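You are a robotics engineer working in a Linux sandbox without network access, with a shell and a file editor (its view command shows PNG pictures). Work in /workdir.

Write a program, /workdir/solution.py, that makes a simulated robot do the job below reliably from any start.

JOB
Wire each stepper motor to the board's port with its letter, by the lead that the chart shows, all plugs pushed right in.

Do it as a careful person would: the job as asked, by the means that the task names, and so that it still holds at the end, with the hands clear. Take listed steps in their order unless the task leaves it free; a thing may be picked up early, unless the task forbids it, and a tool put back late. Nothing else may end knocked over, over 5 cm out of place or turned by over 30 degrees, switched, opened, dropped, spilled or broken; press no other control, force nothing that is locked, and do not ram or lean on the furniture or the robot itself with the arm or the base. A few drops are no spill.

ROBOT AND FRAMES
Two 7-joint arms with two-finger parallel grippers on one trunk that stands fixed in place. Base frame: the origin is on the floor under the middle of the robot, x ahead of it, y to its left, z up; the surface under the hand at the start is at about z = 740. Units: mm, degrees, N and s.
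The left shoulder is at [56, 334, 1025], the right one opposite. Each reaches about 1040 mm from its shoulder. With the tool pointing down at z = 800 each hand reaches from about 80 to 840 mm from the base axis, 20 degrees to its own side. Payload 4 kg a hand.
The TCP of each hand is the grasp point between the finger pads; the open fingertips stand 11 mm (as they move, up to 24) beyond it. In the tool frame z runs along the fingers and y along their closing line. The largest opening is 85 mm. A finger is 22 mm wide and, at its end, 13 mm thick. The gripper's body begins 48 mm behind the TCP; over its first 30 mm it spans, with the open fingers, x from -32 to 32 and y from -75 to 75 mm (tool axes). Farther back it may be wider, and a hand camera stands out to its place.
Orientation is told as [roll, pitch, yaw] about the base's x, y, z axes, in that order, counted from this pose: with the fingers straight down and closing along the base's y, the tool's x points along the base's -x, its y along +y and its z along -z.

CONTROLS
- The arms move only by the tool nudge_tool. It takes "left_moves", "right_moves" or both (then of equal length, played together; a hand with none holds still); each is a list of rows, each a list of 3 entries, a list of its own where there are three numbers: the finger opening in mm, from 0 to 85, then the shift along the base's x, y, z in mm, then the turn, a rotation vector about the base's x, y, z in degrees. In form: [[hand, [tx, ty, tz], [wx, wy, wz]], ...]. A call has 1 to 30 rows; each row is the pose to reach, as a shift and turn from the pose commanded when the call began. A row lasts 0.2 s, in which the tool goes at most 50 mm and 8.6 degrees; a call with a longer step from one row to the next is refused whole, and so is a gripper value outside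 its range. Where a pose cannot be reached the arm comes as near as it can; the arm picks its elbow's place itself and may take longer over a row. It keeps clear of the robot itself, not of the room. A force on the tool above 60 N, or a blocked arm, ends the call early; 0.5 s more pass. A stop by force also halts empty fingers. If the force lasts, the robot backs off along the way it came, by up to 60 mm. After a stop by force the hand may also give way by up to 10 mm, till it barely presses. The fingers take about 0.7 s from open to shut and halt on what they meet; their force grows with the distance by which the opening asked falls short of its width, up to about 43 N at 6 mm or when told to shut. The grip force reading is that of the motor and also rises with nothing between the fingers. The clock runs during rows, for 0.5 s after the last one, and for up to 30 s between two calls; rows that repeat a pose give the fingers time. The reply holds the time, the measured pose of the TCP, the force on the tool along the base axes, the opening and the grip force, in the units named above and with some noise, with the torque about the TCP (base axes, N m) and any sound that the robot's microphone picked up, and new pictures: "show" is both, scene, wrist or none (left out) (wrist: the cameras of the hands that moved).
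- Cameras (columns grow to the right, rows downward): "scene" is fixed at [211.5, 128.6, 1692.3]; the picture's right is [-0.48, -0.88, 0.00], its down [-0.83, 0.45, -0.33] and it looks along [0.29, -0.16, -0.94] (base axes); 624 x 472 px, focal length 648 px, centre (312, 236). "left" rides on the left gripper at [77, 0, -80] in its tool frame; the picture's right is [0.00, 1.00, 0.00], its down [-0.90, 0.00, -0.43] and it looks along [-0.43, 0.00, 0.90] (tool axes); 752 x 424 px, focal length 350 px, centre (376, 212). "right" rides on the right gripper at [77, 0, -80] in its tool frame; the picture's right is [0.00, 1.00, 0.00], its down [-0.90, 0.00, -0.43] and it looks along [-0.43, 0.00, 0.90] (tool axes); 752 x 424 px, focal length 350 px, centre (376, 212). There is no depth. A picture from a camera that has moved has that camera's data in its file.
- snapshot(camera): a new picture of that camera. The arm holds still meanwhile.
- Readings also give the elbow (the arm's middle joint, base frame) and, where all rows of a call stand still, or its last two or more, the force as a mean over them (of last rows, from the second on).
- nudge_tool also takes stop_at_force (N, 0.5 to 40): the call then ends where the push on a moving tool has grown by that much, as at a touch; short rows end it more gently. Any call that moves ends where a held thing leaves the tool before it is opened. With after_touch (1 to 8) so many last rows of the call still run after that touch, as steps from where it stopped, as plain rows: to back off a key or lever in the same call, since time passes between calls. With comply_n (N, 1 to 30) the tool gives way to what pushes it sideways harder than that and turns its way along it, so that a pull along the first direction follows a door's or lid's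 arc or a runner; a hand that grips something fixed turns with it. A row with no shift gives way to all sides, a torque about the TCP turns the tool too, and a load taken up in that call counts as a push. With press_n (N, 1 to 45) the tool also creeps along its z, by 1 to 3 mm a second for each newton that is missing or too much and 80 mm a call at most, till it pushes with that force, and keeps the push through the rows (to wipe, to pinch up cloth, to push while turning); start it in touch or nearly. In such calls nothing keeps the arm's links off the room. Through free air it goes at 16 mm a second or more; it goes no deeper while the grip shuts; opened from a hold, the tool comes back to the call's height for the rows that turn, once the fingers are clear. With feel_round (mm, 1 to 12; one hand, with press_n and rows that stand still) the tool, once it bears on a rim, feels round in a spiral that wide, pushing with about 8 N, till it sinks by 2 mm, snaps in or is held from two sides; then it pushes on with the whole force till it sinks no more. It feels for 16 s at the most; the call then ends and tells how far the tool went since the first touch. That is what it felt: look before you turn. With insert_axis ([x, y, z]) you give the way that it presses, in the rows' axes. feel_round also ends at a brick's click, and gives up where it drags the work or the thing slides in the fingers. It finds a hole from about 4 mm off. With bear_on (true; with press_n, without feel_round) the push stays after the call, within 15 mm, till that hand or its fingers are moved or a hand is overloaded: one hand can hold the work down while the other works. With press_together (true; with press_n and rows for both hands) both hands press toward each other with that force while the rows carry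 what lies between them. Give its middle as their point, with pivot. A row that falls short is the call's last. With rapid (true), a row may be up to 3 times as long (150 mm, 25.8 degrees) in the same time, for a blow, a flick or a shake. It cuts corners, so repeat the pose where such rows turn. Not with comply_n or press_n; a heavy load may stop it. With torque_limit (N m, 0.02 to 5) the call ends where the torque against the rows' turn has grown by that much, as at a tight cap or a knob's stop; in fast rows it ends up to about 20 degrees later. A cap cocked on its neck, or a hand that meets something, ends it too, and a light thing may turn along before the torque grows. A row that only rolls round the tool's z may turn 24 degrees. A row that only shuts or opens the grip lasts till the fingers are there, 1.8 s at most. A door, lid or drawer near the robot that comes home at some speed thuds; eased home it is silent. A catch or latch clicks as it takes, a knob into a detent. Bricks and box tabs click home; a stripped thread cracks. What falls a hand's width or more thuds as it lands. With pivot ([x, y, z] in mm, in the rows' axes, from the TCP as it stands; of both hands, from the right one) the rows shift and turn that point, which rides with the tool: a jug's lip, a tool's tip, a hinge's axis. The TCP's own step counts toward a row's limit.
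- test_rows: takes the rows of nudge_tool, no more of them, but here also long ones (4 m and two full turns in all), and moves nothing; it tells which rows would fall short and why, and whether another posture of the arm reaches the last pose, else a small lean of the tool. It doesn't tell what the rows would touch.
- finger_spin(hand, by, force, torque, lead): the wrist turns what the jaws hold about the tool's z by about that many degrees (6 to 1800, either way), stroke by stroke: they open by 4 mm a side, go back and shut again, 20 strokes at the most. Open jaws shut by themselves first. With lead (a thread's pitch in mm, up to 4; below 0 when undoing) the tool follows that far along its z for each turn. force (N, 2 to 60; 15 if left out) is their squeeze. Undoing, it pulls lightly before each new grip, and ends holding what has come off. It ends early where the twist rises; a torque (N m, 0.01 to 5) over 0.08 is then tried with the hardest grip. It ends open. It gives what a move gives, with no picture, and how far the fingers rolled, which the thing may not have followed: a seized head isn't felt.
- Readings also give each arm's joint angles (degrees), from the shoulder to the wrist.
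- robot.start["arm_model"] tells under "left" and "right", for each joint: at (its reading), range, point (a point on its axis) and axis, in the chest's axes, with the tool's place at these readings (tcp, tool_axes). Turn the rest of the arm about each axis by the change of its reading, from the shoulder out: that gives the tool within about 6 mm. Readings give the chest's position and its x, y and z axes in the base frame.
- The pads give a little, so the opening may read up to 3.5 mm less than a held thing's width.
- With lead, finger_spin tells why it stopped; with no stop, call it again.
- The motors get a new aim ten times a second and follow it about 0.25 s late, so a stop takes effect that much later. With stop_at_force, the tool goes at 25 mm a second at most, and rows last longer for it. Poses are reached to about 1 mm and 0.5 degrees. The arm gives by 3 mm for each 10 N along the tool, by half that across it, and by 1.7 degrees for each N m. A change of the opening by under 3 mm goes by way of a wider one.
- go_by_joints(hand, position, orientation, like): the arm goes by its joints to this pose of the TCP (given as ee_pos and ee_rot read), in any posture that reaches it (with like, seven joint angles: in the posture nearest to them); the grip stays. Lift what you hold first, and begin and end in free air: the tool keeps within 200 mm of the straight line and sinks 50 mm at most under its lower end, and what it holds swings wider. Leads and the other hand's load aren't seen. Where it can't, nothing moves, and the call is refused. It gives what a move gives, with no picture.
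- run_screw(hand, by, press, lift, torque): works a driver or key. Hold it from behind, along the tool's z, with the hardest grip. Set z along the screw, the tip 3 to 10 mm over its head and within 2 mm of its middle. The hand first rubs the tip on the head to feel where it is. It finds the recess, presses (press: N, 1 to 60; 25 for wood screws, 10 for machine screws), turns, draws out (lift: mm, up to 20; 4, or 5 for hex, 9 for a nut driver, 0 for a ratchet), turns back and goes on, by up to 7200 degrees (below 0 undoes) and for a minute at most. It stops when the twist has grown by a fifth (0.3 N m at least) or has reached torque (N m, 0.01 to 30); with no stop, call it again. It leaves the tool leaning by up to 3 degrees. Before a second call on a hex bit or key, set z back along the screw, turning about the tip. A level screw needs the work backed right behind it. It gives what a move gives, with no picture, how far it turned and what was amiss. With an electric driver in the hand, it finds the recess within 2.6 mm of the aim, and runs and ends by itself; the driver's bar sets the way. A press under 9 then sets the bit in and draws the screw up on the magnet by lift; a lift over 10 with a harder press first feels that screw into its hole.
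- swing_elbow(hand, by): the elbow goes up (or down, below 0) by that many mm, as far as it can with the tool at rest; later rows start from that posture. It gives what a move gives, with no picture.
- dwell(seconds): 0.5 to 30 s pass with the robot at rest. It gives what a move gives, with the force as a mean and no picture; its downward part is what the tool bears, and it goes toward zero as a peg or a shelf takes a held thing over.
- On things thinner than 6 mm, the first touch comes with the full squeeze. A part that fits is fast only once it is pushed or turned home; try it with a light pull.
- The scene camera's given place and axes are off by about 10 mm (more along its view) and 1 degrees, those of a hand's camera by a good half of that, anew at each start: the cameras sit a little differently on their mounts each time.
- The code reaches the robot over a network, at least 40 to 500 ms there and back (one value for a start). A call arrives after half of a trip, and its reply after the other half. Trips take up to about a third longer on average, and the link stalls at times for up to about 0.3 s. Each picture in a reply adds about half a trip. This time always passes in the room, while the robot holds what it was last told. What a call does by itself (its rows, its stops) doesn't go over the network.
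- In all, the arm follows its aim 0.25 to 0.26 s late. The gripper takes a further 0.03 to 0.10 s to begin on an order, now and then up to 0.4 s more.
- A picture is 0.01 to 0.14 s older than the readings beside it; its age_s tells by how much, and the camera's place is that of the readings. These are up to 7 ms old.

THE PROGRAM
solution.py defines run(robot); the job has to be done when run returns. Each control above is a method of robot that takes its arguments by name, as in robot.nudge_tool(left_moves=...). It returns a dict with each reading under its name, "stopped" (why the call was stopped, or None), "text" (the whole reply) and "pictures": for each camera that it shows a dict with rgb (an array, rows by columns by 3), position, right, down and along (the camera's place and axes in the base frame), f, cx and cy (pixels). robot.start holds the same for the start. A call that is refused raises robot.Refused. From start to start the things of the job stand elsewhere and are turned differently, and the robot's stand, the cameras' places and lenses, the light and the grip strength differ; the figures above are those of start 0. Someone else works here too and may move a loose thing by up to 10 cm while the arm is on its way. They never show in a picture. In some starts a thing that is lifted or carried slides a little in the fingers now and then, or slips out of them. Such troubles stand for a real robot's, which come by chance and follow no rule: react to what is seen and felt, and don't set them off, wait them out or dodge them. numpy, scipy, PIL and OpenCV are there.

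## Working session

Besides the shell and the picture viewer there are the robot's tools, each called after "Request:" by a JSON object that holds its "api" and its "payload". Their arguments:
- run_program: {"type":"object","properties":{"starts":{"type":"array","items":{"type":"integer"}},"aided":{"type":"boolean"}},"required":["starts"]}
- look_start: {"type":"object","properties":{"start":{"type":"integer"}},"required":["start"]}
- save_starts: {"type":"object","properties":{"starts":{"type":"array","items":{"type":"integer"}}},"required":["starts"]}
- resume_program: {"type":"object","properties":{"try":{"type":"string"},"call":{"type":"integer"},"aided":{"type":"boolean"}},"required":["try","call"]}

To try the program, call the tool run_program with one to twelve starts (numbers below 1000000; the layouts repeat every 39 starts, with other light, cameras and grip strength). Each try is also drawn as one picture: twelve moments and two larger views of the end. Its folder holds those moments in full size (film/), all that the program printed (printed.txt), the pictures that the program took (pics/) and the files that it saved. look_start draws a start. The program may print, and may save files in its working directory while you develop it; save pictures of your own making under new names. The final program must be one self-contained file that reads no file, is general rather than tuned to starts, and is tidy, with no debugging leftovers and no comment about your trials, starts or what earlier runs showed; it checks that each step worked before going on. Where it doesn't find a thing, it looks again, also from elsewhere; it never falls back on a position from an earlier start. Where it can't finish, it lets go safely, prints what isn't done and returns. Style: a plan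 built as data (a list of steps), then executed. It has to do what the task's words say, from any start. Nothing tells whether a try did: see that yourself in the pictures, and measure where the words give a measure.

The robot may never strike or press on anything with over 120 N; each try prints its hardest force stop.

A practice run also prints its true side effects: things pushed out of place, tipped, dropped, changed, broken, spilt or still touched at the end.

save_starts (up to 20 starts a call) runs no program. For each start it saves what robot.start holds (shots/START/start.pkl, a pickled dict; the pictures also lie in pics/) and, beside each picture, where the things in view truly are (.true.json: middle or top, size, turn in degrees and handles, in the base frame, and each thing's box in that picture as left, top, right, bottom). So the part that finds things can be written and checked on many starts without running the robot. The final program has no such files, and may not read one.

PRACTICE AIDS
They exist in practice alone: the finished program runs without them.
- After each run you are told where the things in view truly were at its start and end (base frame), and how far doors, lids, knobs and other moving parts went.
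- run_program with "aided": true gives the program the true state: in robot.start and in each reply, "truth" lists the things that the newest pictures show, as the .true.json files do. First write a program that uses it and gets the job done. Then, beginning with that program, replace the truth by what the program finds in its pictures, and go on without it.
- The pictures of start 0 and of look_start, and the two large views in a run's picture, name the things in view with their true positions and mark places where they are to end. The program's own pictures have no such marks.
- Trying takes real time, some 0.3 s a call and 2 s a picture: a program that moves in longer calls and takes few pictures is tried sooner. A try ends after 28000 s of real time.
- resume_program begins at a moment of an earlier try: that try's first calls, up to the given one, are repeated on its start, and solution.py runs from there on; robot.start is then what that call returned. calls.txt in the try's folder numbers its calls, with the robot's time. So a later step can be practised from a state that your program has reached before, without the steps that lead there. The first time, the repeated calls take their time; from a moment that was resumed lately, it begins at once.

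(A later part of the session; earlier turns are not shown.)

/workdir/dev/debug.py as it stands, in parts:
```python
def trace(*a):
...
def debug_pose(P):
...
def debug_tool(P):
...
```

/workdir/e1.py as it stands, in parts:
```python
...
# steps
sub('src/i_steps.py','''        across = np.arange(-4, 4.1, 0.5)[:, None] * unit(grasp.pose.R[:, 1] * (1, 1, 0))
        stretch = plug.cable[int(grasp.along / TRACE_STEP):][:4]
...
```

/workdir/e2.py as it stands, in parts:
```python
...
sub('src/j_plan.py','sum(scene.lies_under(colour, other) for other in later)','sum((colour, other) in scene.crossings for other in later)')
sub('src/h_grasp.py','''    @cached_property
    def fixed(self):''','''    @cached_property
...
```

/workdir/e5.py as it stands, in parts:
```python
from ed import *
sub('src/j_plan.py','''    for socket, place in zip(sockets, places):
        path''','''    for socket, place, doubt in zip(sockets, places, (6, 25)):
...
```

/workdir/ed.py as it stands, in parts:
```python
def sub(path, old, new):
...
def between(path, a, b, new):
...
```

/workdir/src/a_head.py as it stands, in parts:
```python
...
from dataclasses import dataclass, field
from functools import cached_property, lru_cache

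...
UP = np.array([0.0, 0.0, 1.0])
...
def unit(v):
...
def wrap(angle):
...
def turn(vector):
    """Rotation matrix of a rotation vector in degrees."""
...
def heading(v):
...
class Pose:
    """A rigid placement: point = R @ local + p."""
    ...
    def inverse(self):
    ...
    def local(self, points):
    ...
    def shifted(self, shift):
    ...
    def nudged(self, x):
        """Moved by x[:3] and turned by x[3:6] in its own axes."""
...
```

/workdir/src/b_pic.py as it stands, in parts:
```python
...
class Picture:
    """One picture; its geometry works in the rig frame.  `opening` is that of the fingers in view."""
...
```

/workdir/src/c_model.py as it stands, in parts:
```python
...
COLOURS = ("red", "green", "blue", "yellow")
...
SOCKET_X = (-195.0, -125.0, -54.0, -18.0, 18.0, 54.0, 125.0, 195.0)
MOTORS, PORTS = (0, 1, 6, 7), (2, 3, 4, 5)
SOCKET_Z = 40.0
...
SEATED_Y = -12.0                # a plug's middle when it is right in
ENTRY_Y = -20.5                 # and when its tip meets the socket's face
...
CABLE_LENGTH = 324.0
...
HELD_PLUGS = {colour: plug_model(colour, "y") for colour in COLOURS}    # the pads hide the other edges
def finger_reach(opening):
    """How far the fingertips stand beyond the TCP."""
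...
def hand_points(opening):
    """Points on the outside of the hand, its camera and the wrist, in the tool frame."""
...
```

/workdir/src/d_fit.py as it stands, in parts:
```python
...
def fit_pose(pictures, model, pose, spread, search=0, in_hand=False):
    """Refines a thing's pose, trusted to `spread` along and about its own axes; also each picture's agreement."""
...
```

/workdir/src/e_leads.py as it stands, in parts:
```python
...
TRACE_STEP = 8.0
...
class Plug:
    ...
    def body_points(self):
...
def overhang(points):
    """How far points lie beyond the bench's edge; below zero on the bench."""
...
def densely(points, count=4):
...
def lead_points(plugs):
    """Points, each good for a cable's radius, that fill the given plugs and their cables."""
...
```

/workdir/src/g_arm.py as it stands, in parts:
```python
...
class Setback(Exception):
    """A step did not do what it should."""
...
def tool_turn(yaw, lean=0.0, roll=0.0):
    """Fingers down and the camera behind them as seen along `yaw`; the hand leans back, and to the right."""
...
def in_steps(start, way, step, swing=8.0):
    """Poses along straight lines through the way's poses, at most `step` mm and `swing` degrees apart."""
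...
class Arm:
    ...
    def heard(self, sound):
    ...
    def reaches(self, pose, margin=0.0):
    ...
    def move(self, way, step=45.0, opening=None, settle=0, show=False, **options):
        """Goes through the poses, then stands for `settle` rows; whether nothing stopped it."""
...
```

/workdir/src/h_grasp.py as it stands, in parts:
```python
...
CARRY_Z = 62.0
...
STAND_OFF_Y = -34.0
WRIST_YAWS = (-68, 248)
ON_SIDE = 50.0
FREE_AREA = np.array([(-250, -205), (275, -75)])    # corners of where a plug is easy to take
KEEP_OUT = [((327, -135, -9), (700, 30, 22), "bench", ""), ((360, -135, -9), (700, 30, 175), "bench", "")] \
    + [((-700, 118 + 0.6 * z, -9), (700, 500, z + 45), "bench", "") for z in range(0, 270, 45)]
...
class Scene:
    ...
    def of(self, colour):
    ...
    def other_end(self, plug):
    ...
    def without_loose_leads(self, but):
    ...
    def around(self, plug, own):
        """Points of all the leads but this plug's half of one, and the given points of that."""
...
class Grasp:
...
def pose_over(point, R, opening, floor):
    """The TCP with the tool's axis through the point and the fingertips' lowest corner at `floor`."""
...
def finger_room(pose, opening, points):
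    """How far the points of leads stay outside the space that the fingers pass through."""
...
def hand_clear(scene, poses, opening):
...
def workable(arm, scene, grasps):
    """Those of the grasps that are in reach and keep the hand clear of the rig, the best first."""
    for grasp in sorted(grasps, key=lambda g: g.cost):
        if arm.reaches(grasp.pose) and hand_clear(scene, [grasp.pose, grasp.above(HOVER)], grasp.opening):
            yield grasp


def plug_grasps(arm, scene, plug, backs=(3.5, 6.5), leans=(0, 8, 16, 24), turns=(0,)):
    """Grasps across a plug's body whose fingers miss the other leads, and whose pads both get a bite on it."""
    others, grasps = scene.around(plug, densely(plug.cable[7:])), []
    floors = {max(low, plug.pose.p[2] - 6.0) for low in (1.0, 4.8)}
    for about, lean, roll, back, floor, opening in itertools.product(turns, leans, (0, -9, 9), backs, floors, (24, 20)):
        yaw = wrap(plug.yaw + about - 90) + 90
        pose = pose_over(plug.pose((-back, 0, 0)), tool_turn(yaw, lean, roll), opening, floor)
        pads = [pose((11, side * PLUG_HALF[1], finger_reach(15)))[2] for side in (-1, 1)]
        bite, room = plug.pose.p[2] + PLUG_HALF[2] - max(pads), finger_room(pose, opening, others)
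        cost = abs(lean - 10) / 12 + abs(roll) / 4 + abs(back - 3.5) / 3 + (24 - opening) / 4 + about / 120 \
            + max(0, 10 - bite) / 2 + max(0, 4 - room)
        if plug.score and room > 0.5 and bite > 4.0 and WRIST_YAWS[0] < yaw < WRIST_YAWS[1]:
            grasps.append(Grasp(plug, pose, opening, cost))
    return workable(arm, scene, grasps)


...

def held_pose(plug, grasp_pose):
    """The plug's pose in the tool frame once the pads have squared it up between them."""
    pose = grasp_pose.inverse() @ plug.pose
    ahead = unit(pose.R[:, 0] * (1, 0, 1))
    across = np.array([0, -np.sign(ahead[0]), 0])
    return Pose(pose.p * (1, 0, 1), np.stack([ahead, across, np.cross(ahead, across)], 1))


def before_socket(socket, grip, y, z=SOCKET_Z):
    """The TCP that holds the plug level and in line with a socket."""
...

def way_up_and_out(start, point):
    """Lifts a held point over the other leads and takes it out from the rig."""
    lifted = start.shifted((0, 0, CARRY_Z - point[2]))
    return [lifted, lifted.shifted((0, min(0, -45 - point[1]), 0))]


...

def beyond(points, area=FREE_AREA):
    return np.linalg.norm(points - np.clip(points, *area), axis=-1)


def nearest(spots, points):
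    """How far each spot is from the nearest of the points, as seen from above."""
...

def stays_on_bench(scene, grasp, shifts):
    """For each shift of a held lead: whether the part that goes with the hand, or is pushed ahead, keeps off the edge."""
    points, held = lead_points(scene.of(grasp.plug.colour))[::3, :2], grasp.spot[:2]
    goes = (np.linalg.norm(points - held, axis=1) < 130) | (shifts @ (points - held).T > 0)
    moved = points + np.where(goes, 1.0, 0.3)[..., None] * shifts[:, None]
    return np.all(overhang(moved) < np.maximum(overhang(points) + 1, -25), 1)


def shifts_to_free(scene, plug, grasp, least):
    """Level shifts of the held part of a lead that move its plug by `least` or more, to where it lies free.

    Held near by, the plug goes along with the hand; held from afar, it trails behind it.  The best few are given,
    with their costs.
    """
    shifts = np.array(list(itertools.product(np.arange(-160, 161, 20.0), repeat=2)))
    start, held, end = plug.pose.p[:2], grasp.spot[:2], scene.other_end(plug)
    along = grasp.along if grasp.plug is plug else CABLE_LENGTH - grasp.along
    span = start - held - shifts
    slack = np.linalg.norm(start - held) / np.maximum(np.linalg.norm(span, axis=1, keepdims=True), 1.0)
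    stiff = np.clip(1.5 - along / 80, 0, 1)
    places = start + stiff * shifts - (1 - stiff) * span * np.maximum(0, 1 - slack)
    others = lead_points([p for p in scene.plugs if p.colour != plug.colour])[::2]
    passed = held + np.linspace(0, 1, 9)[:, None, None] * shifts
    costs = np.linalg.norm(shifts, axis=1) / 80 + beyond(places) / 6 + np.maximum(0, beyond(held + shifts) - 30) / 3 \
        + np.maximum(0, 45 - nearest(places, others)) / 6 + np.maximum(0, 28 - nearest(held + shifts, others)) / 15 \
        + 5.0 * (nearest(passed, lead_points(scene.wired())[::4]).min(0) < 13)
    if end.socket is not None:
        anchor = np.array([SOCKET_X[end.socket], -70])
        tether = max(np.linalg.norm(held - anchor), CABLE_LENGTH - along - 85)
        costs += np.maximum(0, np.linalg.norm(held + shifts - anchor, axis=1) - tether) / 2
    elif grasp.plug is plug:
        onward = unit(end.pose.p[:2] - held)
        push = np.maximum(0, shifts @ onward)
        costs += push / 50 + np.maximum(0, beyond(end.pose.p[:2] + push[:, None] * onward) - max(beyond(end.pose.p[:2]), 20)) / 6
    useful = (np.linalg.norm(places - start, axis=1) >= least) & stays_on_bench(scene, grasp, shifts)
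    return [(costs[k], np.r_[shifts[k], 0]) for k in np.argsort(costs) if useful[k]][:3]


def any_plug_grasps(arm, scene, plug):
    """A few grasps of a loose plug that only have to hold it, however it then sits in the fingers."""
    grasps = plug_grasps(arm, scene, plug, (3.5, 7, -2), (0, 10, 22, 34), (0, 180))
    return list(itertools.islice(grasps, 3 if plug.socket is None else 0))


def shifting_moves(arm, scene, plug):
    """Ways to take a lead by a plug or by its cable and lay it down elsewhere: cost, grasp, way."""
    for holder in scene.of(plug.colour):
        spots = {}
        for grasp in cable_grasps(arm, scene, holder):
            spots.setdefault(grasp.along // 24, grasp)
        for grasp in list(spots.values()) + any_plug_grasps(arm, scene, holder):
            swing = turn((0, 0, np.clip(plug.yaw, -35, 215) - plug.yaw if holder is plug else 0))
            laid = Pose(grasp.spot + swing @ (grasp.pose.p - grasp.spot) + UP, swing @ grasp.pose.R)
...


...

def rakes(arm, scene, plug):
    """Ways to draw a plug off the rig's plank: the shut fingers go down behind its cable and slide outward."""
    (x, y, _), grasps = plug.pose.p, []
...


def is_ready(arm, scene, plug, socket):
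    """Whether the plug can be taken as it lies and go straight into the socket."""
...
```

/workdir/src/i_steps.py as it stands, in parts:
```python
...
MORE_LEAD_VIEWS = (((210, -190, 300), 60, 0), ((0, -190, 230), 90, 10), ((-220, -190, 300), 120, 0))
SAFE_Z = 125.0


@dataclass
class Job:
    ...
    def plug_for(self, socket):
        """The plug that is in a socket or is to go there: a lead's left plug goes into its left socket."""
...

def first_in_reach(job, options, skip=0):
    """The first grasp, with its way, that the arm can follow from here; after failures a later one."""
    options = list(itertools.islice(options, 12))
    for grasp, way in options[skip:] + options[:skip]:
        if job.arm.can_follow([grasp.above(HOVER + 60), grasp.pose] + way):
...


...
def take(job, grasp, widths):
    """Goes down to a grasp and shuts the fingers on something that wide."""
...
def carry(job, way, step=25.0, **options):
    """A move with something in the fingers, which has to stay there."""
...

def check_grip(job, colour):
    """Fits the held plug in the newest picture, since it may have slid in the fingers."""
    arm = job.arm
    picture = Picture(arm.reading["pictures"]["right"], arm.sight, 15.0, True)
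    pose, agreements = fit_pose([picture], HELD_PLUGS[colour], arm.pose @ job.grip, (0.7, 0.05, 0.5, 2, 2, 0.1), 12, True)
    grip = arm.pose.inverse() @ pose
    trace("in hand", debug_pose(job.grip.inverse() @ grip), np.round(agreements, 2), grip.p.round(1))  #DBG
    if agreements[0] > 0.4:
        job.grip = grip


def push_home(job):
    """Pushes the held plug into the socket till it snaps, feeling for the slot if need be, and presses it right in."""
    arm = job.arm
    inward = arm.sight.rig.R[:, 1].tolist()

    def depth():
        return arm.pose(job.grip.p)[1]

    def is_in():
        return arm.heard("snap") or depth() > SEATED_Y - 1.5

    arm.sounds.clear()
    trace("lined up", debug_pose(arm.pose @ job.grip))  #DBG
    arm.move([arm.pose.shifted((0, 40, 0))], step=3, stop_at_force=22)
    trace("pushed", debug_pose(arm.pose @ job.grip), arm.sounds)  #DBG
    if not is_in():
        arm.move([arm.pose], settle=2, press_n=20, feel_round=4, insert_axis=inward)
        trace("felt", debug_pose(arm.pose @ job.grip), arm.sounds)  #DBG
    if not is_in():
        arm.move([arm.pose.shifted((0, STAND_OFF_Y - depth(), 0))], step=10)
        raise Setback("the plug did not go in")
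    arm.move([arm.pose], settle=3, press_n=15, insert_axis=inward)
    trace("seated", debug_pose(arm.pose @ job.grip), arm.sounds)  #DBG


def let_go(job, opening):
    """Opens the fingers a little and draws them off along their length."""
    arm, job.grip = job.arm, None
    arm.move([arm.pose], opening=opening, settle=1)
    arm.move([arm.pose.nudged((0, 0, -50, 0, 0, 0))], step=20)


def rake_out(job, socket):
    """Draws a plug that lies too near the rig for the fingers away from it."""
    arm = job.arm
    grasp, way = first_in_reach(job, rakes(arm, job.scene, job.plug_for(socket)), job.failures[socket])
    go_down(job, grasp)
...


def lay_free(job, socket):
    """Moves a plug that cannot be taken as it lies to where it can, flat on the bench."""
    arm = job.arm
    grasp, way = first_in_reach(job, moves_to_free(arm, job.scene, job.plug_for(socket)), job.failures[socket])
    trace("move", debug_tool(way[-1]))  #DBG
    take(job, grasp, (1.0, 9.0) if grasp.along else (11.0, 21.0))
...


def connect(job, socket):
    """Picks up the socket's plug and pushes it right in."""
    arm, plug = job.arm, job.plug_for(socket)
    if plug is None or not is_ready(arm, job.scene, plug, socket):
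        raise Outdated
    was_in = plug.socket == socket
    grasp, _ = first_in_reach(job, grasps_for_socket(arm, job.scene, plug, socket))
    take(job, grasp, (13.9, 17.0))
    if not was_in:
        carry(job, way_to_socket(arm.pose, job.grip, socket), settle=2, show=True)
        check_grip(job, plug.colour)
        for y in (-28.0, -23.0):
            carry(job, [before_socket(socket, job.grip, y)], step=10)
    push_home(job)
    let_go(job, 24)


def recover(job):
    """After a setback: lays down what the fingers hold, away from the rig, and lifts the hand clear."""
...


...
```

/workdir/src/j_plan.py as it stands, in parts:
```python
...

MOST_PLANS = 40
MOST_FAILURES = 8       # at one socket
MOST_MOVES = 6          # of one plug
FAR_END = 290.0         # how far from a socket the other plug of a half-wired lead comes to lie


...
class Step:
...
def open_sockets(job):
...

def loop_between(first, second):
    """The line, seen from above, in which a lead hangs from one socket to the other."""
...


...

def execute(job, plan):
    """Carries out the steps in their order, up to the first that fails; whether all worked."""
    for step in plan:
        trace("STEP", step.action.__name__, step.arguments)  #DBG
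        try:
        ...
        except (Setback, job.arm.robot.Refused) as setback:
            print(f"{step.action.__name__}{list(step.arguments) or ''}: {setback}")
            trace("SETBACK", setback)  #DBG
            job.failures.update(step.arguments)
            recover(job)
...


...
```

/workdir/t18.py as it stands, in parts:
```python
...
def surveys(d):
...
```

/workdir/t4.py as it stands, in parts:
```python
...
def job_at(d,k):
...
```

View /workdir/v/a.png

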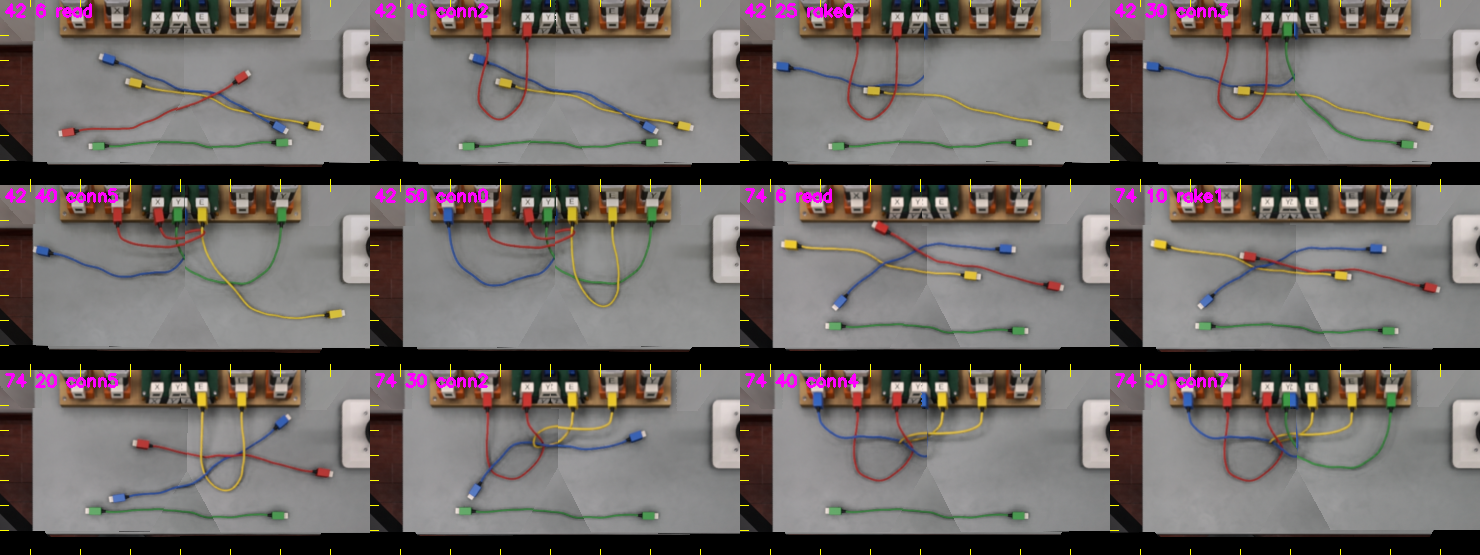

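```bash
cd /workdir; cp -r src /workdir/src_014; cat ed.py
cat > e7.py <<'E'
from ed import *
H='src/h_grasp.py'
sub(H,'''ON_SIDE = 50.0
''','''ON_SIDE = 50.0
PLUG_SIDES = np.array([list(itertools.product(np.arange(-11, 12, 2), (y,), np.arange(-5, 6, 2))) for y in (-7.5, 7.5)])
''')
between(H,'def plug_grasps(','def held_pose(','''def pad_bite(pose, plug):
    """The area, in square mm, in which the worse placed pad will lie on the plug's side."""
    ahead = plug.pose.R[:, 0]
    across = unit(np.cross(UP, ahead))
    q = pose.local(Pose(plug.pose.p, np.stack([ahead, across, np.cross(ahead, across)], 1))(PLUG_SIDES))
    return 4.0 * ((abs(q[..., 0]) < 11) & (q[..., 2] < finger_reach(15))).sum(1).min()


def plug_grasps(arm, scene, plug, backs=(3.5, 6.5), leans=(0, 8, 16, 24), turns=(0,)):
    """Grasps across a plug's body whose fingers miss the other leads, and whose pads both get a bite on it."""
    others, grasps = scene.around(plug, densely(plug.cable[7:])), []
    floors = {max(low, plug.pose.p[2] - 6.0) for low in (1.0, 4.8)}
    for about, lean, roll, back, floor, opening in itertools.product(turns, leans, (0, -9, 9), backs, floors, (24, 20)):
        yaw = wrap(plug.yaw + about - 90) + 90
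        pose = pose_over(plug.pose((-back, 0, 0)), tool_turn(yaw, lean, roll), opening, floor)
        bite, room = pad_bite(pose, plug), finger_room(pose, opening, others)
        cost = abs(lean - 10) / 12 + abs(roll) / 4 + abs(back - 3.5) / 3 + (24 - opening) / 4 + about / 120 \\
            + max(0, 170 - bite) / 40 + max(0, 4 - room)
        if plug.score and room > 0.5 and bite > 50 and WRIST_YAWS[0] < yaw < WRIST_YAWS[1]:
            grasps.append(Grasp(plug, pose, opening, cost))
    return workable(arm, scene, grasps)


def cable_grasps(arm, scene, plug):
    """Grasps of a plug's half of the cable where it is low over the bench, with the fingertips on the bench."""
    others, line, grasps = scene.around(plug, plug.body_points()), densely(plug.cable, 2), []
    for k, about, lean, opening in itertools.product(range(1, len(line) - 2, 2), (0, 180), (0, 15, 30), (18, 11)):
        along, yaw = k * TRACE_STEP / 2, wrap(heading(line[k - 1] - line[k + 1]) + about - 90) + 90
        pose = pose_over(line[k], tool_turn(yaw, lean), opening, 0.0)
        room = finger_room(pose, opening, others)
        if line[k, 2] < 24 and overhang(line[k]) < -12 and room > -0.5 and WRIST_YAWS[0] < yaw < WRIST_YAWS[1]:
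            cost = 1.5 + lean / 15 + abs(yaw - 90) / 200 + (18 - opening) / 5 + max(0, 5 - room) / 2 + max(0, line[k, 2] - 9) / 4
            grasps.append(Grasp(plug, pose, opening, cost, along))
    return workable(arm, scene, grasps)


''')
between(H,'def way_up_and_out(','def beyond(','''def way_up_and_out(start, point, height=CARRY_Z):
    """Lifts a held point over the other leads and takes it out from the rig."""
    lifted = start.shifted((0, 0, height - point[2]))
    return [lifted, lifted.shifted((0, min(0, -45 - point[1]), 0))]


def spots_round_loops(scene, plug, socket):
    """Where to carry a plug so that its cable slips out from under the wired loops that it has to pass."""
    (x, y, _), end, spots = plug.pose.p, scene.other_end(plug), []
    for pair in filter(None, ([p for p in scene.wired() if p.colour == colour] for colour in COLOURS if colour != plug.colour)):
        ends, loop = np.array([SOCKET_X[p.socket] for p in pair]), lead_points(pair)
        side, tip = np.sign(x - ends.mean()), loop[loop[:, 1].argmin()]
        if np.all(side * (ends - SOCKET_X[socket]) > 0) and y > tip[1] - 25:
            spot = np.array([tip[0] + 15 * side, max(tip[1] - 38, -215), CARRY_Z])
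            if end.socket is not None:
                span = np.sqrt(TETHER ** 2 - (spot[1] - end.pose.p[1]) ** 2)
                spot[0] = np.clip(spot[0], end.pose.p[0] - span, end.pose.p[0] + span)
            spots.append(spot)
    return sorted(spots, key=lambda spot: abs(spot[0] - x))


def way_to_socket(start, grip, socket, spots):
    held = start(grip.p)
    return way_up_and_out(start, held) + [start.shifted(spot - held) for spot in spots] \\
        + [before_socket(socket, grip, y, z) for y, z in ((-66, CARRY_Z), (-46, 54), (STAND_OFF_Y, SOCKET_Z))]


def grasps_for_socket(arm, scene, plug, socket):
    """The grasps from which the plug can go straight into the socket, each with the whole way."""
    if plug.roll > 30:
        return
    spots = spots_round_loops(scene, plug, socket)
    for grasp in plug_grasps(arm, scene, plug):
        grip = held_pose(plug, grasp.pose)
        way = [] if plug.socket == socket else way_to_socket(grasp.pose, grip, socket, spots)
        way.append(before_socket(socket, grip, SEATED_Y + 2))
        if all(arm.reaches(pose) for pose in way) and hand_clear(scene, in_steps(way[0], way[1:-3], 40, 20), 15):
            yield grasp, way


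''')
sub(H,'''WRIST_YAWS = (-68, 248)
''','''TETHER = 300.0                  # how far a lead's plugs may be taken apart
WRIST_YAWS = (-68, 248)
''')
between(H,'def shifts_to_free(','def any_plug_grasps(','''def shifts_to_free(scene, plug, grasp, least, judge):
    """Level shifts of the held part of a lead that move its plug by `least` or more, to where it lies free.

    Held near by, the plug goes along with the hand; held from afar, it trails behind it.  `judge` tells how awkward
    places would be for what comes next.  The best few shifts are given, with their costs.
    """
    shifts = np.array(list(itertools.product(np.arange(-160, 161, 20.0), repeat=2)))
    start, held, end = plug.pose.p[:2], grasp.spot[:2], scene.other_end(plug)
    along = grasp.along if grasp.plug is plug else CABLE_LENGTH - grasp.along
    span = start - held - shifts
    slack = np.linalg.norm(start - held) / np.maximum(np.linalg.norm(span, axis=1, keepdims=True), 1.0)
    stiff = np.interp(along, (40, 120), (1, 0)) if end.socket is None else np.interp(along, (40, 200), (1, 0.3))
    places = start + stiff * shifts - (1 - stiff) * span * np.maximum(0, 1 - slack)
    passed = held + np.linspace(0, 1, 9)[:, None, None] * shifts
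    costs = min(along, 200) / 40 + np.linalg.norm(shifts, axis=1) / 80 + np.maximum(0, beyond(held + shifts) - 30) / 3 \\
        + 5.0 * (nearest(passed, lead_points(scene.wired())[::4]).min(0) < 13)
    if end.socket is not None:
        anchor, places = np.array([SOCKET_X[end.socket], -70]), sprung_out(places, end.socket)
        tether = max(np.linalg.norm(held - anchor), CABLE_LENGTH - along - 85)
        costs += np.maximum(0, np.linalg.norm(held + shifts - anchor, axis=1) - tether) / 2
    elif grasp.plug is plug:
        onward = unit(end.pose.p[:2] - held)
        push = np.maximum(0, shifts @ onward)
        costs += push / 50 + np.maximum(0, beyond(end.pose.p[:2] + push[:, None] * onward) - max(beyond(end.pose.p[:2]), 20)) / 6
    others = lead_points([p for p in scene.plugs if p.colour != plug.colour])[::2]
    costs += beyond(places) / 6 + judge(places) + np.maximum(0, 45 - nearest(places, others)) / 6 \\
        + np.maximum(0, 28 - nearest(held + shifts, others)) / 15
    useful = (np.linalg.norm(places - start, axis=1) >= least) & stays_on_bench(scene, grasp, shifts)
    return [(costs[k], np.r_[shifts[k], 0]) for k in np.argsort(costs) if useful[k]][:3]


''')
sub(H,'''def stays_on_bench(''','''def sprung_out(places, socket):
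    """About where a loose plug comes to lie once its lead's other end is in a socket: the cable pulls or pushes it."""
    span = places - (SOCKET_X[socket], -150)
    return places + span * (272 / np.maximum(np.linalg.norm(span, axis=-1, keepdims=True), 1.0) - 1)


def stays_on_bench(''')
between(H,'def shifting_moves(','def rakes(','''def shifting_moves(arm, scene, plug, judge):
    """Ways to take a lead by a plug or by its cable and lay it down elsewhere: cost, grasp, way."""
    for holder in scene.of(plug.colour):
        spots = {}
        for grasp in cable_grasps(arm, scene, holder):
            spots.setdefault(grasp.along // 24, grasp)
        for grasp in list(spots.values()) + any_plug_grasps(arm, scene, holder):
            swing = turn((0, 0, np.clip(plug.yaw, -35, 215) - plug.yaw if holder is plug else 0))
            laid = Pose(grasp.spot + swing @ (grasp.pose.p - grasp.spot) + UP, swing @ grasp.pose.R)
            height = CARRY_Z if holder.socket is None else 20.0
            for cost, shift in shifts_to_free(scene, plug, grasp, 25, judge):
                way = [laid.shifted(shift + 0.75 * height * UP), laid.shifted(shift)]
                yield grasp.cost + cost, grasp, way_up_and_out(grasp.pose, grasp.spot, height) + way


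def rolling_moves(arm, scene, plug, judge):
    """Ways to roll a lead that lies on its side over by one of its plugs, far enough to tip the other one too."""
    for holder in [end for end in scene.of(plug.colour) if end.roll > ON_SIDE]:
        for grasp, side in itertools.product(any_plug_grasps(arm, scene, holder), (-1, 1)):
            held, axis = grasp.pose.local(holder.pose.p), side * unit(holder.pose.R[:, 0] * (1, 1, 0))
            for cost, shift in shifts_to_free(scene, holder, grasp, 0, judge if holder is plug else lambda places: 0.0):
                spot = np.r_[holder.pose.p[:2], 75.0] + shift
                way = [Pose(spot - R @ held, R) for R in (turn(angle * axis) @ grasp.pose.R for angle in (0, 74, 60))]
                way.append(way[-1].shifted((1.5 - way[-1](hand_points(grasp.opening))[:, 2].min()) * UP))
                yield grasp.cost + cost - 3 * way[-1].R[1, 2], grasp, way_up_and_out(grasp.pose, grasp.spot) + way


def moves_to_free(arm, scene, plug, judge):
    """Moves after which the plug should be easy to take: grasps, each with its whole way, the best first."""
    for moves in (rolling_moves, shifting_moves):
        for cost, grasp, way in sorted(moves(arm, scene, plug, judge), key=lambda move: move[0]):
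            ends = way + [way[-1].nudged((0, 0, -50, 0, 0, 0))]
            if all(arm.reaches(pose) for pose in ends) and hand_clear(scene, in_steps(way[0], ends[1:], 40, 20), grasp.opening):
                grasp.note = round(cost, 2), grasp.plug is plug  #DBG
                yield grasp, way


''')

I='src/i_steps.py'
sub(I,'''    options = list(itertools.islice(options, 12))
    for grasp''','''    for grasp''')
sub(I,'''def first_in_reach(job, options, skip=0):''','''def best_few(options):
    return list(itertools.islice(options, 12))


def first_in_reach(job, options, skip=0):''')
between(I,'def check_grip(','def let_go(','''def check_grip(job, colour):
    """Fits the held plug in the newest picture, since it may have slid in the fingers; whether that worked."""
    arm = job.arm
    picture = Picture(arm.reading["pictures"]["right"], arm.sight, 15.0, True)
    pose, agreements = fit_pose([picture], HELD_PLUGS[colour], arm.pose @ job.grip, (0.7, 0.05, 0.5, 2, 2, 0.1), 12, True)
    grip = arm.pose.inverse() @ pose
    trace("in hand", debug_pose(job.grip.inverse() @ grip), np.round(agreements, 2), grip.p.round(1))  #DBG
    if agreements[0] > 0.4:
        job.grip = grip
    return agreements[0] > 0.4


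def depth(job):
    """How far the held plug has come toward the sockets."""
    return job.arm.pose(job.grip.p)[1]


def is_in(job):
    return job.arm.heard("snap") or depth(job) > SEATED_Y - 1.5


def press(job, force, **options):
    job.arm.move([job.arm.pose], settle=3, press_n=force, insert_axis=job.arm.sight.rig.R[:, 1].tolist(), **options)


def push(job):
    """Pushes the held plug straight on till it meets something, and harder once its tip is in; whether it went in."""
    arm = job.arm
    arm.sounds.clear()
    trace("lined up", debug_pose(arm.pose @ job.grip))  #DBG
    arm.move([arm.pose.shifted((0, SEATED_Y + 28 - depth(job), 0))], step=3, stop_at_force=22)
    trace("pushed", debug_pose(arm.pose @ job.grip), arm.sounds)  #DBG
    if not is_in(job) and depth(job) > ENTRY_Y + 3:
        press(job, 28)
        trace("pressed", debug_pose(arm.pose @ job.grip), arm.sounds)  #DBG
    return is_in(job)


def insert(job, socket):
    """Lines the held plug up by a picture and pushes it in; after a miss it aims a little off, and at last feels round."""
    arm = job.arm
    for tries, aim in enumerate(AIMS):
        if tries:
            carry(job, [arm.pose.shifted((0, -26 - depth(job), 0)), before_socket(socket, job.grip, STAND_OFF_Y)],
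                  step=10, settle=2, show=True)
        if not check_grip(job, job.wiring[socket]) and tries:
            raise Setback("the plug has turned in the fingers")
        for y in (-28.0, -23.0):
            carry(job, [before_socket(socket, job.grip, y).shifted(aim)], step=10)
        if push(job):
            return
    press(job, 20, feel_round=4)
    trace("felt", debug_pose(arm.pose @ job.grip), arm.sounds)  #DBG
    if not is_in(job):
        raise Setback("the plug did not go in")
    arm.move([before_socket(socket, job.grip, depth(job) + 1)], step=5)


''')
sub(I,'''SAFE_Z = 125.0
''','''SAFE_Z = 125.0
AIMS = ((0, 0, 0), (0, 0, 0), (1.5, 0, 0), (-1.5, 0, 0), (0, 0, 1.5), (0, 0, -1.5), (0, 0, 0))
''')
sub(I,'''def rake_out(job, socket):''','''def rake_out(job, socket, options):''')
sub(I,'''first_in_reach(job, rakes(arm, job.scene, job.plug_for(socket)), job.failures[socket])''','''first_in_reach(job, options, job.failures[socket])''')
sub(I,'''def lay_free(job, socket):''','''def lay_free(job, socket, options):''')
sub(I,'''first_in_reach(job, moves_to_free(arm, job.scene, job.plug_for(socket)), job.failures[socket])
    trace("move", debug_tool(way[-1]))  #DBG''','''first_in_reach(job, options, job.failures[socket])
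    trace("move", debug_tool(way[-1]), grasp.note)  #DBG''')
between(I,'def connect(','def recover(','''def connect(job, socket):
    """Picks up the socket's plug and pushes it right in."""
    arm, scene, plug = job.arm, job.scene, job.plug_for(socket)
    was_in, spots = plug.socket == socket, spots_round_loops(scene, plug, socket)
    trace("NOTE round", np.round(spots).tolist()) if spots else None  #DBG
    grasp, _ = first_in_reach(job, best_few(grasps_for_socket(arm, scene, plug, socket)))
    take(job, grasp, (13.9, 17.0))
    if not was_in:
        carry(job, way_to_socket(arm.pose, job.grip, socket, spots), settle=2, show=True)
        insert(job, socket)
    elif not push(job):
        raise Setback("the plug does not go any farther in")
    press(job, 15)
    trace("seated", debug_pose(arm.pose @ job.grip), arm.sounds)  #DBG
    let_go(job, 24)


''')

J='src/j_plan.py'
sub(J,'''FAR_END = 290.0         # how far from a socket the other plug of a half-wired lead comes to lie
''','''WORTH_A_MOVE = 3.5      # the trouble that makes it better to lay a plug elsewhere first
''')
sub(J,'MOST_PLANS = 40','MOST_PLANS = 60')
between(J,'def loop_between(','def execute(','''def loops_of(job, colours):
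    """The loops in which these leads hang once wired, as seen from above: middle, half width and depth."""
    ends = [[SOCKET_X[socket] for socket in job.wiring if job.wiring[socket] == colour] for colour in colours]
    return [((a + b) / 2, abs(a - b) / 2, min(140, 208 - abs(a - b) / 2)) for a, b in ends]


def cover_trouble(places, loops, doubt):
    """How likely it is that a loop keeps the fingers from a plug at these places, and how hard that is to mend."""
    angles, room = np.linspace(0, np.pi, 81), np.full(places.shape[:-1], 99.0)
    for middle, half, deep in loops:
        line = np.c_[middle + half * np.sign(np.cos(angles)) * abs(np.cos(angles)) ** 0.8, -33 - deep * abs(np.sin(angles)) ** 0.8]
        room = np.minimum(room, (abs(line - places[..., None, :]) - (13, 27)).max(-1).min(-1))
    return np.interp(room, (-doubt, doubt), (1, 0)) * np.interp(places[..., 1], (-120, -60), (2.5, 6))


def hook_trouble(job, socket, places, loops):
    """How far a plug carried from these places to its socket drags the loops that its cable passes under.

    From inside a loop it stays hooked round the strand that it crosses; from outside it can go round the loop's tip.
    """
    x, y, side, cost = places[..., 0], places[..., 1], np.sign(job.partner(socket) - socket), 0.0
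    for middle, half, deep in loops:
        size = ((abs(x - middle) / half) ** 2.5 + (np.maximum(0, -33 - y) / deep) ** 2.5) ** 0.4
        inside, under = np.interp((size - 1) * half, (-8, 8), (1, 0)), np.interp(y + 33 + deep, (-15, 70), (0, 1))
        before, past = (1 - inside) * under * (side * (middle - x) > 0), side * (SOCKET_X[socket] - middle)
        if past > half:
            cost = cost + inside * (0.5 + (past - half) / 25) + before * 1.2
        else:
            cost = cost + inside * 0.3 + before * (0.5 + max(0, past + half) / 35)
    return cost


def first_end_trouble(job, socket, places, loops):
    return cover_trouble(places, loops, 6) + hook_trouble(job, socket, places, loops)


def far_end_trouble(job, socket, places, loops, loose):
    """How awkward a socket's plug, now at these places, will lie once its lead's other plug is in."""
    places = sprung_out(places, job.partner(socket))
    x, y = places[..., 0], places[..., 1]
    return cover_trouble(places, loops, 20) + hook_trouble(job, socket, places, loops) + 3.0 * ((x > 305) & (y > -150)) \\
        + np.interp(overhang(places), (-30, -10), (0, 8)) + np.interp(nearest(places, loose), (12, 28), (1.0, 0)) \\
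        + np.interp(y, (-60, -30), (0, 1.5))


def trouble(job, sockets, later):
    """How awkward it will be to wire one lead into these sockets, in this order, ahead of the `later` colours."""
    scene, colour = job.scene, job.wiring[sockets[0]]
    loops = loops_of(job, set(COLOURS) - later - {colour})
    loose = lead_points([plug for plug in scene.plugs if plug.colour in later])
    cost = 2.0 * sum((colour, other) in scene.crossings for other in later)
    cost += first_end_trouble(job, sockets[0], job.plug_for(sockets[0]).pose.p[:2], loops)
    for socket in sockets[1:]:
        far = far_end_trouble(job, socket, job.plug_for(socket).pose.p[:2], loops, loose)
        cost += 0.5 * (socket in MOTORS) + far - 0.5 * max(0, far - WORTH_A_MOVE)
    return float(cost)


def wiring_order(job, sockets, ready):
    """The sockets, lead by lead, in the order in which wired leads get least in the way of the loose ones."""
    @lru_cache
    def best(colours, first):
        options = []
        for colour in colours:
            later = colours - {colour}
            rest, then = best(later, False) if later else (0.0, ())
            for order in itertools.permutations(s for s in sockets if job.wiring[s] == colour):
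                now = 2.0 * (order[0] not in ready) + 5.0 * len(order) + job.failures[order[0]] + job.moves[order[0]] / 2
                options.append((trouble(job, order, later) + first * now + rest, order + then))
        return min(options, default=(0.0, ()))

    trace("order", np.round(best(frozenset(job.wiring[socket] for socket in sockets), True)[0], 1), best(frozenset(job.wiring[socket] for socket in sockets), True)[1], ready)  #DBG
    return list(best(frozenset(job.wiring[socket] for socket in sockets), True)[1])


def freeing_plan(job, socket, judge, rake=True):
    """The steps that move a socket's plug to where it is easier to take, if there are any."""
    arm, scene, plug = job.arm, job.scene, job.plug_for(socket)
    ways = [(lay_free, moves_to_free(arm, scene, plug, judge))]
    if rake:
        ways.insert((job.moves[socket] + job.failures[socket]) % 3 // 2, (rake_out, rakes(arm, scene, plug)))
    for action, moves in ways:
        if job.moves[socket] < MOST_MOVES and (options := best_few(moves)):
            return [Step(action, (socket, options)), Step(survey)]
    return []


def plan_ahead_of(job, socket, ready):
    """The steps, if any, that move one of a lead's plugs before the one for this socket is connected."""
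    plug, partner = job.plug_for(socket), job.partner(socket)
    wired = {plug.colour for plug in job.scene.wired()} - {plug.colour}
    loops = loops_of(job, wired)
    loose = lead_points([other for other in job.scene.plugs if other.colour not in wired | {plug.colour}])
    tries = job.moves + job.failures
    trapped = plug.socket != socket and tries[socket] < 4 and hook_trouble(job, socket, plug.pose.p[:2], loops) > WORTH_A_MOVE
    if trapped or not ready or job.failures[socket] > 2 * job.moves[socket] + 2:
        trace("NOTE trapped") if trapped else None  #DBG
        return freeing_plan(job, socket, lambda places: first_end_trouble(job, socket, places, loops))
    far_end = job.plug_for(partner)
    if far_end.socket is None and plug.socket is None and tries[partner] < 2:
        judge = partial(far_end_trouble, job, partner, loops=loops, loose=loose)
        trace("NOTE far", np.round(judge(far_end.pose.p[:2]), 1), sprung_out(far_end.pose.p[:2], socket).round())  #DBG
        if judge(far_end.pose.p[:2]) > WORTH_A_MOVE:
            return freeing_plan(job, partner, judge, rake=False)
    return []


def wiring_plan(job):
    """The steps that are left, from the leads as they lie.

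    Plugs that lie on their side or against the rig are laid free before anything else.  After that the plan begins
    with the first socket that can be worked on.
    """
    arm, scene = job.arm, job.scene
    plugs = {s: job.plug_for(s) for s in open_sockets(job) if job.plug_for(s) and job.failures[s] < MOST_FAILURES}
    ready = {s for s, plug in plugs.items() if is_ready(arm, scene, plug, s)}
    order = wiring_order(job, list(plugs), ready)
    urgent = [s for s in order if s not in ready and job.moves[s] + job.failures[s] < 2
              and (plugs[s].roll > ON_SIDE or plugs[s].pose.p[1] > -60)
              and not is_ready(arm, scene.without_loose_leads(job.wiring[s]), plugs[s], s)]
    for socket in urgent + order:
        if plan := plan_ahead_of(job, socket, socket in ready):
            return plan
        if socket in ready:
            steps = [(Step(review, (s,)), Step(connect, (s,)), Step(survey)) for s in order[order.index(socket):]]
            return list(itertools.chain(*steps))[1:]
    return []


def review(job, socket):
    """Makes sure that this socket is still the one to go on with, now that the leads have been seen anew."""
    if [(step.action, step.arguments[0]) for step in wiring_plan(job)[:1]] != [(connect, socket)]:
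        raise Outdated


''')
sub(J,'''trace("STEP", step.action.__name__, step.arguments)''','''trace("STEP", step.action.__name__, step.arguments[:1])''')
sub(J,'''print(f"{step.action.__name__}{list(step.arguments) or ''}: {setback}")''','''print(step.action.__name__, *(f"({job.names[socket]})" for socket in step.arguments[:1]), "failed:", setback)''')
sub(J,'job.failures.update(step.arguments)','job.failures.update(step.arguments[:1])')
sub('src/a_head.py','cached_property, lru_cache','cached_property, lru_cache, partial')
E
python3 e7.py && ./build.sh dev
```

```text
def sub(path, old, new):
    s=open(path).read()
    assert s.count(old)==1,(path,old,s.count(old))
    open(path,'w').write(s.replace(old,new))
def between(path, a, b, new):
    s=open(path).read(); i=s.index(a); j=s.index(b,i) if b else len(s)
    open(path,'w').write(s[:i]+new+s[j:])
1657 solution.py
```

```bash
cd /workdir; cat > t14.py <<'E'
# t14.py RUN:surveyIndex ... : the plan at that survey
from t4 import *
from t18 import surveys
import lib
for a in sys.argv[1:]:
    d,ks=a.split(':'); V=surveys(d)
    for k in ks.split(','):
        job=job_at('runs/'+d,V[int(k)][0]); arm=job.arm; t=time.time(); print('==',d,k,V[int(k)],end=' ')
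        plan=wiring_plan(job)
        print('  ->',[(s.action.__name__[:4],s.arguments[0]) for s in plan if s.arguments and s.action is not review][:1],round(time.time()-t,1),end=' ')
        if plan and len(plan[0].arguments)>1:
            p=job.plug_for(plan[0].arguments[0]); print(p.pose.p.round(),len(plan[0].arguments[1]))
            for g,w in plan[0].arguments[1][:2]: print('      ',getattr(g,'note',''),g.along,debug_tool(g.pose),'->',w[-1].p.round())
        elif plan: print(np.round(spots_round_loops(job.scene,job.plug_for(plan[0].arguments[0]),plan[0].arguments[0])))
        else: print()
E
python3 t14.py 014_start61:0,3,4,7 014_start46:2,3 014_start41:0,8,9 014_start42:0,2,6 014_start74:0,3,4 2>&1 | cut -c1-200
```

```text
== 014_start61 0 (6, 'read ') order 23.3 (1, 2, 5, 6, 4, 0, 3, 7) {0, 1, 2, 3, 4, 6, 7}
  -> [('rake', 5)] 0.7 [-146.  -32.    6.] 12
        28.0 [-98.8, -28.2, 26.1] y90.0 l12.0 r0.0 -> [-99. -64.  26.]
        36.0 [-90.8, -30.1, 26.1] y90.0 l12.0 r0.0 -> [-91. -66.  26.]
== 014_start61 3 (21, 'conn6') order 13.9 (5, 0, 4, 3, 7) {0, 3, 4, 7}
  -> [('lay_', 5)] 0.6 [-162.  -64.    7.] 6
       (np.float64(17.5), True) 68.0 [-80.6, -108.4, 26.3] y159.9 l15.0 r0.0 -> [ -21. -208.   27.]
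       (np.float64(17.5), True) 68.0 [-80.6, -108.4, 26.3] y159.9 l15.0 r0.0 -> [ -41. -188.   27.]
== 014_start61 4 (25, 'lay_5') order 15.4 (5, 0, 4, 3, 7) {0, 3, 4, 7}
  -> [('lay_', 5)] 0.6 [-140.  -82.    7.] 8
       (np.float64(13.84), True) 60.0 [-73.0, -127.1, 24.3] y158.8 l-0.0 r0.0 -> [ -13. -207.   25.]
       (np.float64(13.84), True) 60.0 [-73.0, -127.1, 24.3] y158.8 l-0.0 r0.0 -> [   7. -207.   25.]
== 014_start61 7 (40, 'conn3') order 11.3 (7, 5) {7}
  -> [('conn', 7)] 0.1 []
== 014_start46 2 (15, 'rake5') order 13.0 (5, 4, 0, 7, 3, 1, 2) {1, 2, 3, 4, 7}
NOTE far 0.0 [-238.  -59.]
  -> [('conn', 4)] 0.3 []
== 014_start46 3 (19, 'conn5') order 12.9 (5, 4, 0, 7, 3, 1, 2) {1, 2, 3, 4, 7}
NOTE far 0.0 [-242.  -69.]
  -> [('conn', 4)] 0.3 []
== 014_start41 0 (6, 'read ') order 23.1 (7, 3, 6, 5, 1, 2, 0, 4) {0, 1, 2, 3, 4, 5, 6, 7}
NOTE far 0.2 [ -76. -125.]
  -> [('conn', 7)] 0.3 []
== 014_start41 8 (44, 'conn5') order 17.3 (2, 1) {1, 2}
NOTE far 10.0 [-322. -106.]
  -> [('lay_', 1)] 1.7 [-262. -116.    7.] 12
       (np.float64(13.91), True) 0.0 [-255.2, -117.2, 26.8] y167.8 l10.0 r0.0 -> [-235.  -97.   28.]
       (np.float64(13.91), True) 0.0 [-255.2, -117.2, 26.8] y167.8 l10.0 r0.0 -> [-235.  -77.   28.]
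== 014_start41 9 (49, 'conn1') order 7.0 (2,) set()
  -> [('lay_', 2)] 0.4 [-128. -377.    6.] 8
       (np.float64(26.27), True) 116.0 [-128.3, -241.4, 24.3] y87.5 l-0.0 r0.0 -> [  32. -121.   25.]
       (np.float64(28.69), True) 124.0 [-127.7, -233.7, 24.3] y84.5 l-0.0 r0.0 -> [ 32. -94.  25.]
== 014_start42 0 (6, 'read ') order 16.1 (1, 2, 0, 4, 6, 5, 3, 7) {0, 1, 2, 3, 4, 5, 6}
NOTE far 0.0 [138. -80.]
  -> [('conn', 1)] 0.2 []
== 014_start42 2 (16, 'conn2') order 17.1 (6, 5, 4, 0, 3, 7) {3, 4, 5, 6}
  -> [('rake', 0)] 0.3 [-143.  -48.    7.] 12
        52.0 [-75.2, -55.9, 26.1] y90.0 l12.0 r0.0 -> [-75. -86.  26.]
        44.0 [-82.2, -56.2, 26.6] y90.0 l20.0 r0.0 -> [-82. -86.  27.]
== 014_start42 6 (35, 'conn7') order 11.2 (0, 6, 5) {0, 5, 6}
  -> [('conn', 0)] 0.1 []
== 014_start74 0 (6, 'read ') order 17.8 (6, 5, 1, 2, 4, 0, 7, 3) {0, 2, 3, 4, 5, 6, 7}
  -> [('rake', 1)] 0.7 [-78. -16.   8.] 12
        28.0 [-34.7, -20.4, 26.1] y90.0 l12.0 r0.0 -> [-35. -72.  26.]
        108.0 [34.3, -61.7, 26.1] y90.0 l12.0 r0.0 -> [  34. -114.   26.]
== 014_start74 3 (20, 'conn5') order 15.5 (1, 2, 4, 0, 7, 3) {0, 1, 2, 3, 4, 7}
NOTE far 1.2 [ 147. -140.]
  -> [('conn', 1)] 0.2 []
== 014_start74 4 (25, 'conn1') order 9.8 (2, 4, 0, 7, 3) {0, 2, 3, 4, 7}
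  -> [('conn', 2)] 0.1 [[ 102. -207.   62.]]
```

```bash
cd /workdir; cat > t19.py <<'E'
from t4 import *
from t18 import surveys
for a in sys.argv[1:]:
    d,k,s=a.split(':'); s=int(s); job=job_at('runs/'+d,surveys(d)[int(k)][0]); arm=job.arm; plug=job.plug_for(s); sc=job.scene
    loops=loops_of(job,{p.colour for p in sc.wired()}); judge=lambda P:first_end_trouble(job,s,P,loops)
    print('==',a,plug.pose.p.round())
    for h in sc.of(plug.colour):
        print(' half',h.socket,h.cable[::2].round().astype(int).tolist())
        spots={}
        for g in cable_grasps(arm,sc,h): spots.setdefault(g.along//24,g)
        for g in sorted(spots.values(),key=lambda g:g.along):
            print('   ',g.along,g.spot.round(),round(g.cost,1),[(round(float(c),1),v[:2].tolist()) for c,v in shifts_to_free(sc,plug,g,25,judge)][:2])
E
python3 t19.py 014_start61:3:5 014_start46:2:5 014_start61:7:5 | cut -c1-220
```

```text
== 014_start61:3:5 [-162.  -64.    7.]
 half 6 [[125, -32, 40], [122, -48, 38], [116, -63, 35], [108, -76, 31], [97, -86, 26], [84, -95, 22], [71, -103, 17], [57, -110, 13], [43, -116, 8], [29, -119, 4], [13, -120, 2]]
    76.0 [ 88. -93.   0.] 5.6 [(15.5, [0.0, 0.0]), (17.4, [20.0, 0.0])]
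 half None [[-145, -76, 7], [-132, -85, 8], [-118, -93, 8], [-104, -100, 8], [-89, -105, 8], [-74, -111, 9], [-58, -112, 8], [-42, -113, 6], [-26, -114, 4], [-10, -117, 2], [5, -119, 2]]
    68.0 [ -86. -106.    3.] 5.5 [(11.9, [60.0, -100.0]), (12.0, [40.0, -80.0])]
== 014_start46:2:5 [-167.  -65.    7.]
 half 6 [[126, -32, 40], [123, -48, 38], [120, -63, 35], [113, -77, 32], [103, -89, 27], [90, -97, 23], [76, -103, 18], [62, -109, 14], [47, -112, 9], [31, -113, 5], [16, -111, 2]]
 half None [[-146, -70, 7], [-132, -77, 8], [-116, -80, 8], [-100, -82, 8], [-85, -85, 8], [-69, -88, 6], [-53, -89, 4], [-37, -92, 4], [-22, -96, 5], [-7, -103, 5], [7, -109, 5]]
== 014_start61:7:5 [-153.  -81.    9.]
 half 6 [[125, -32, 40], [122, -48, 39], [115, -62, 35], [103, -72, 31], [89, -78, 26], [74, -82, 23], [58, -85, 21], [43, -88, 18], [28, -92, 16], [13, -97, 14], [-3, -101, 12]]
    92.0 [ 62. -84.   0.] 5.0 [(24.4, [80.0, 0.0]), (25.0, [60.0, 20.0])]
    108.0 [ 47. -87.   0.] 4.4 [(24.0, [80.0, 0.0]), (24.8, [60.0, 20.0])]
 half None [[-139, -97, 10], [-130, -110, 11], [-119, -121, 10], [-106, -131, 6], [-93, -139, 4], [-78, -144, 5], [-62, -140, 5], [-49, -132, 8], [-38, -121, 11], [-25, -112, 14], [-11, -106, 17]]
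```

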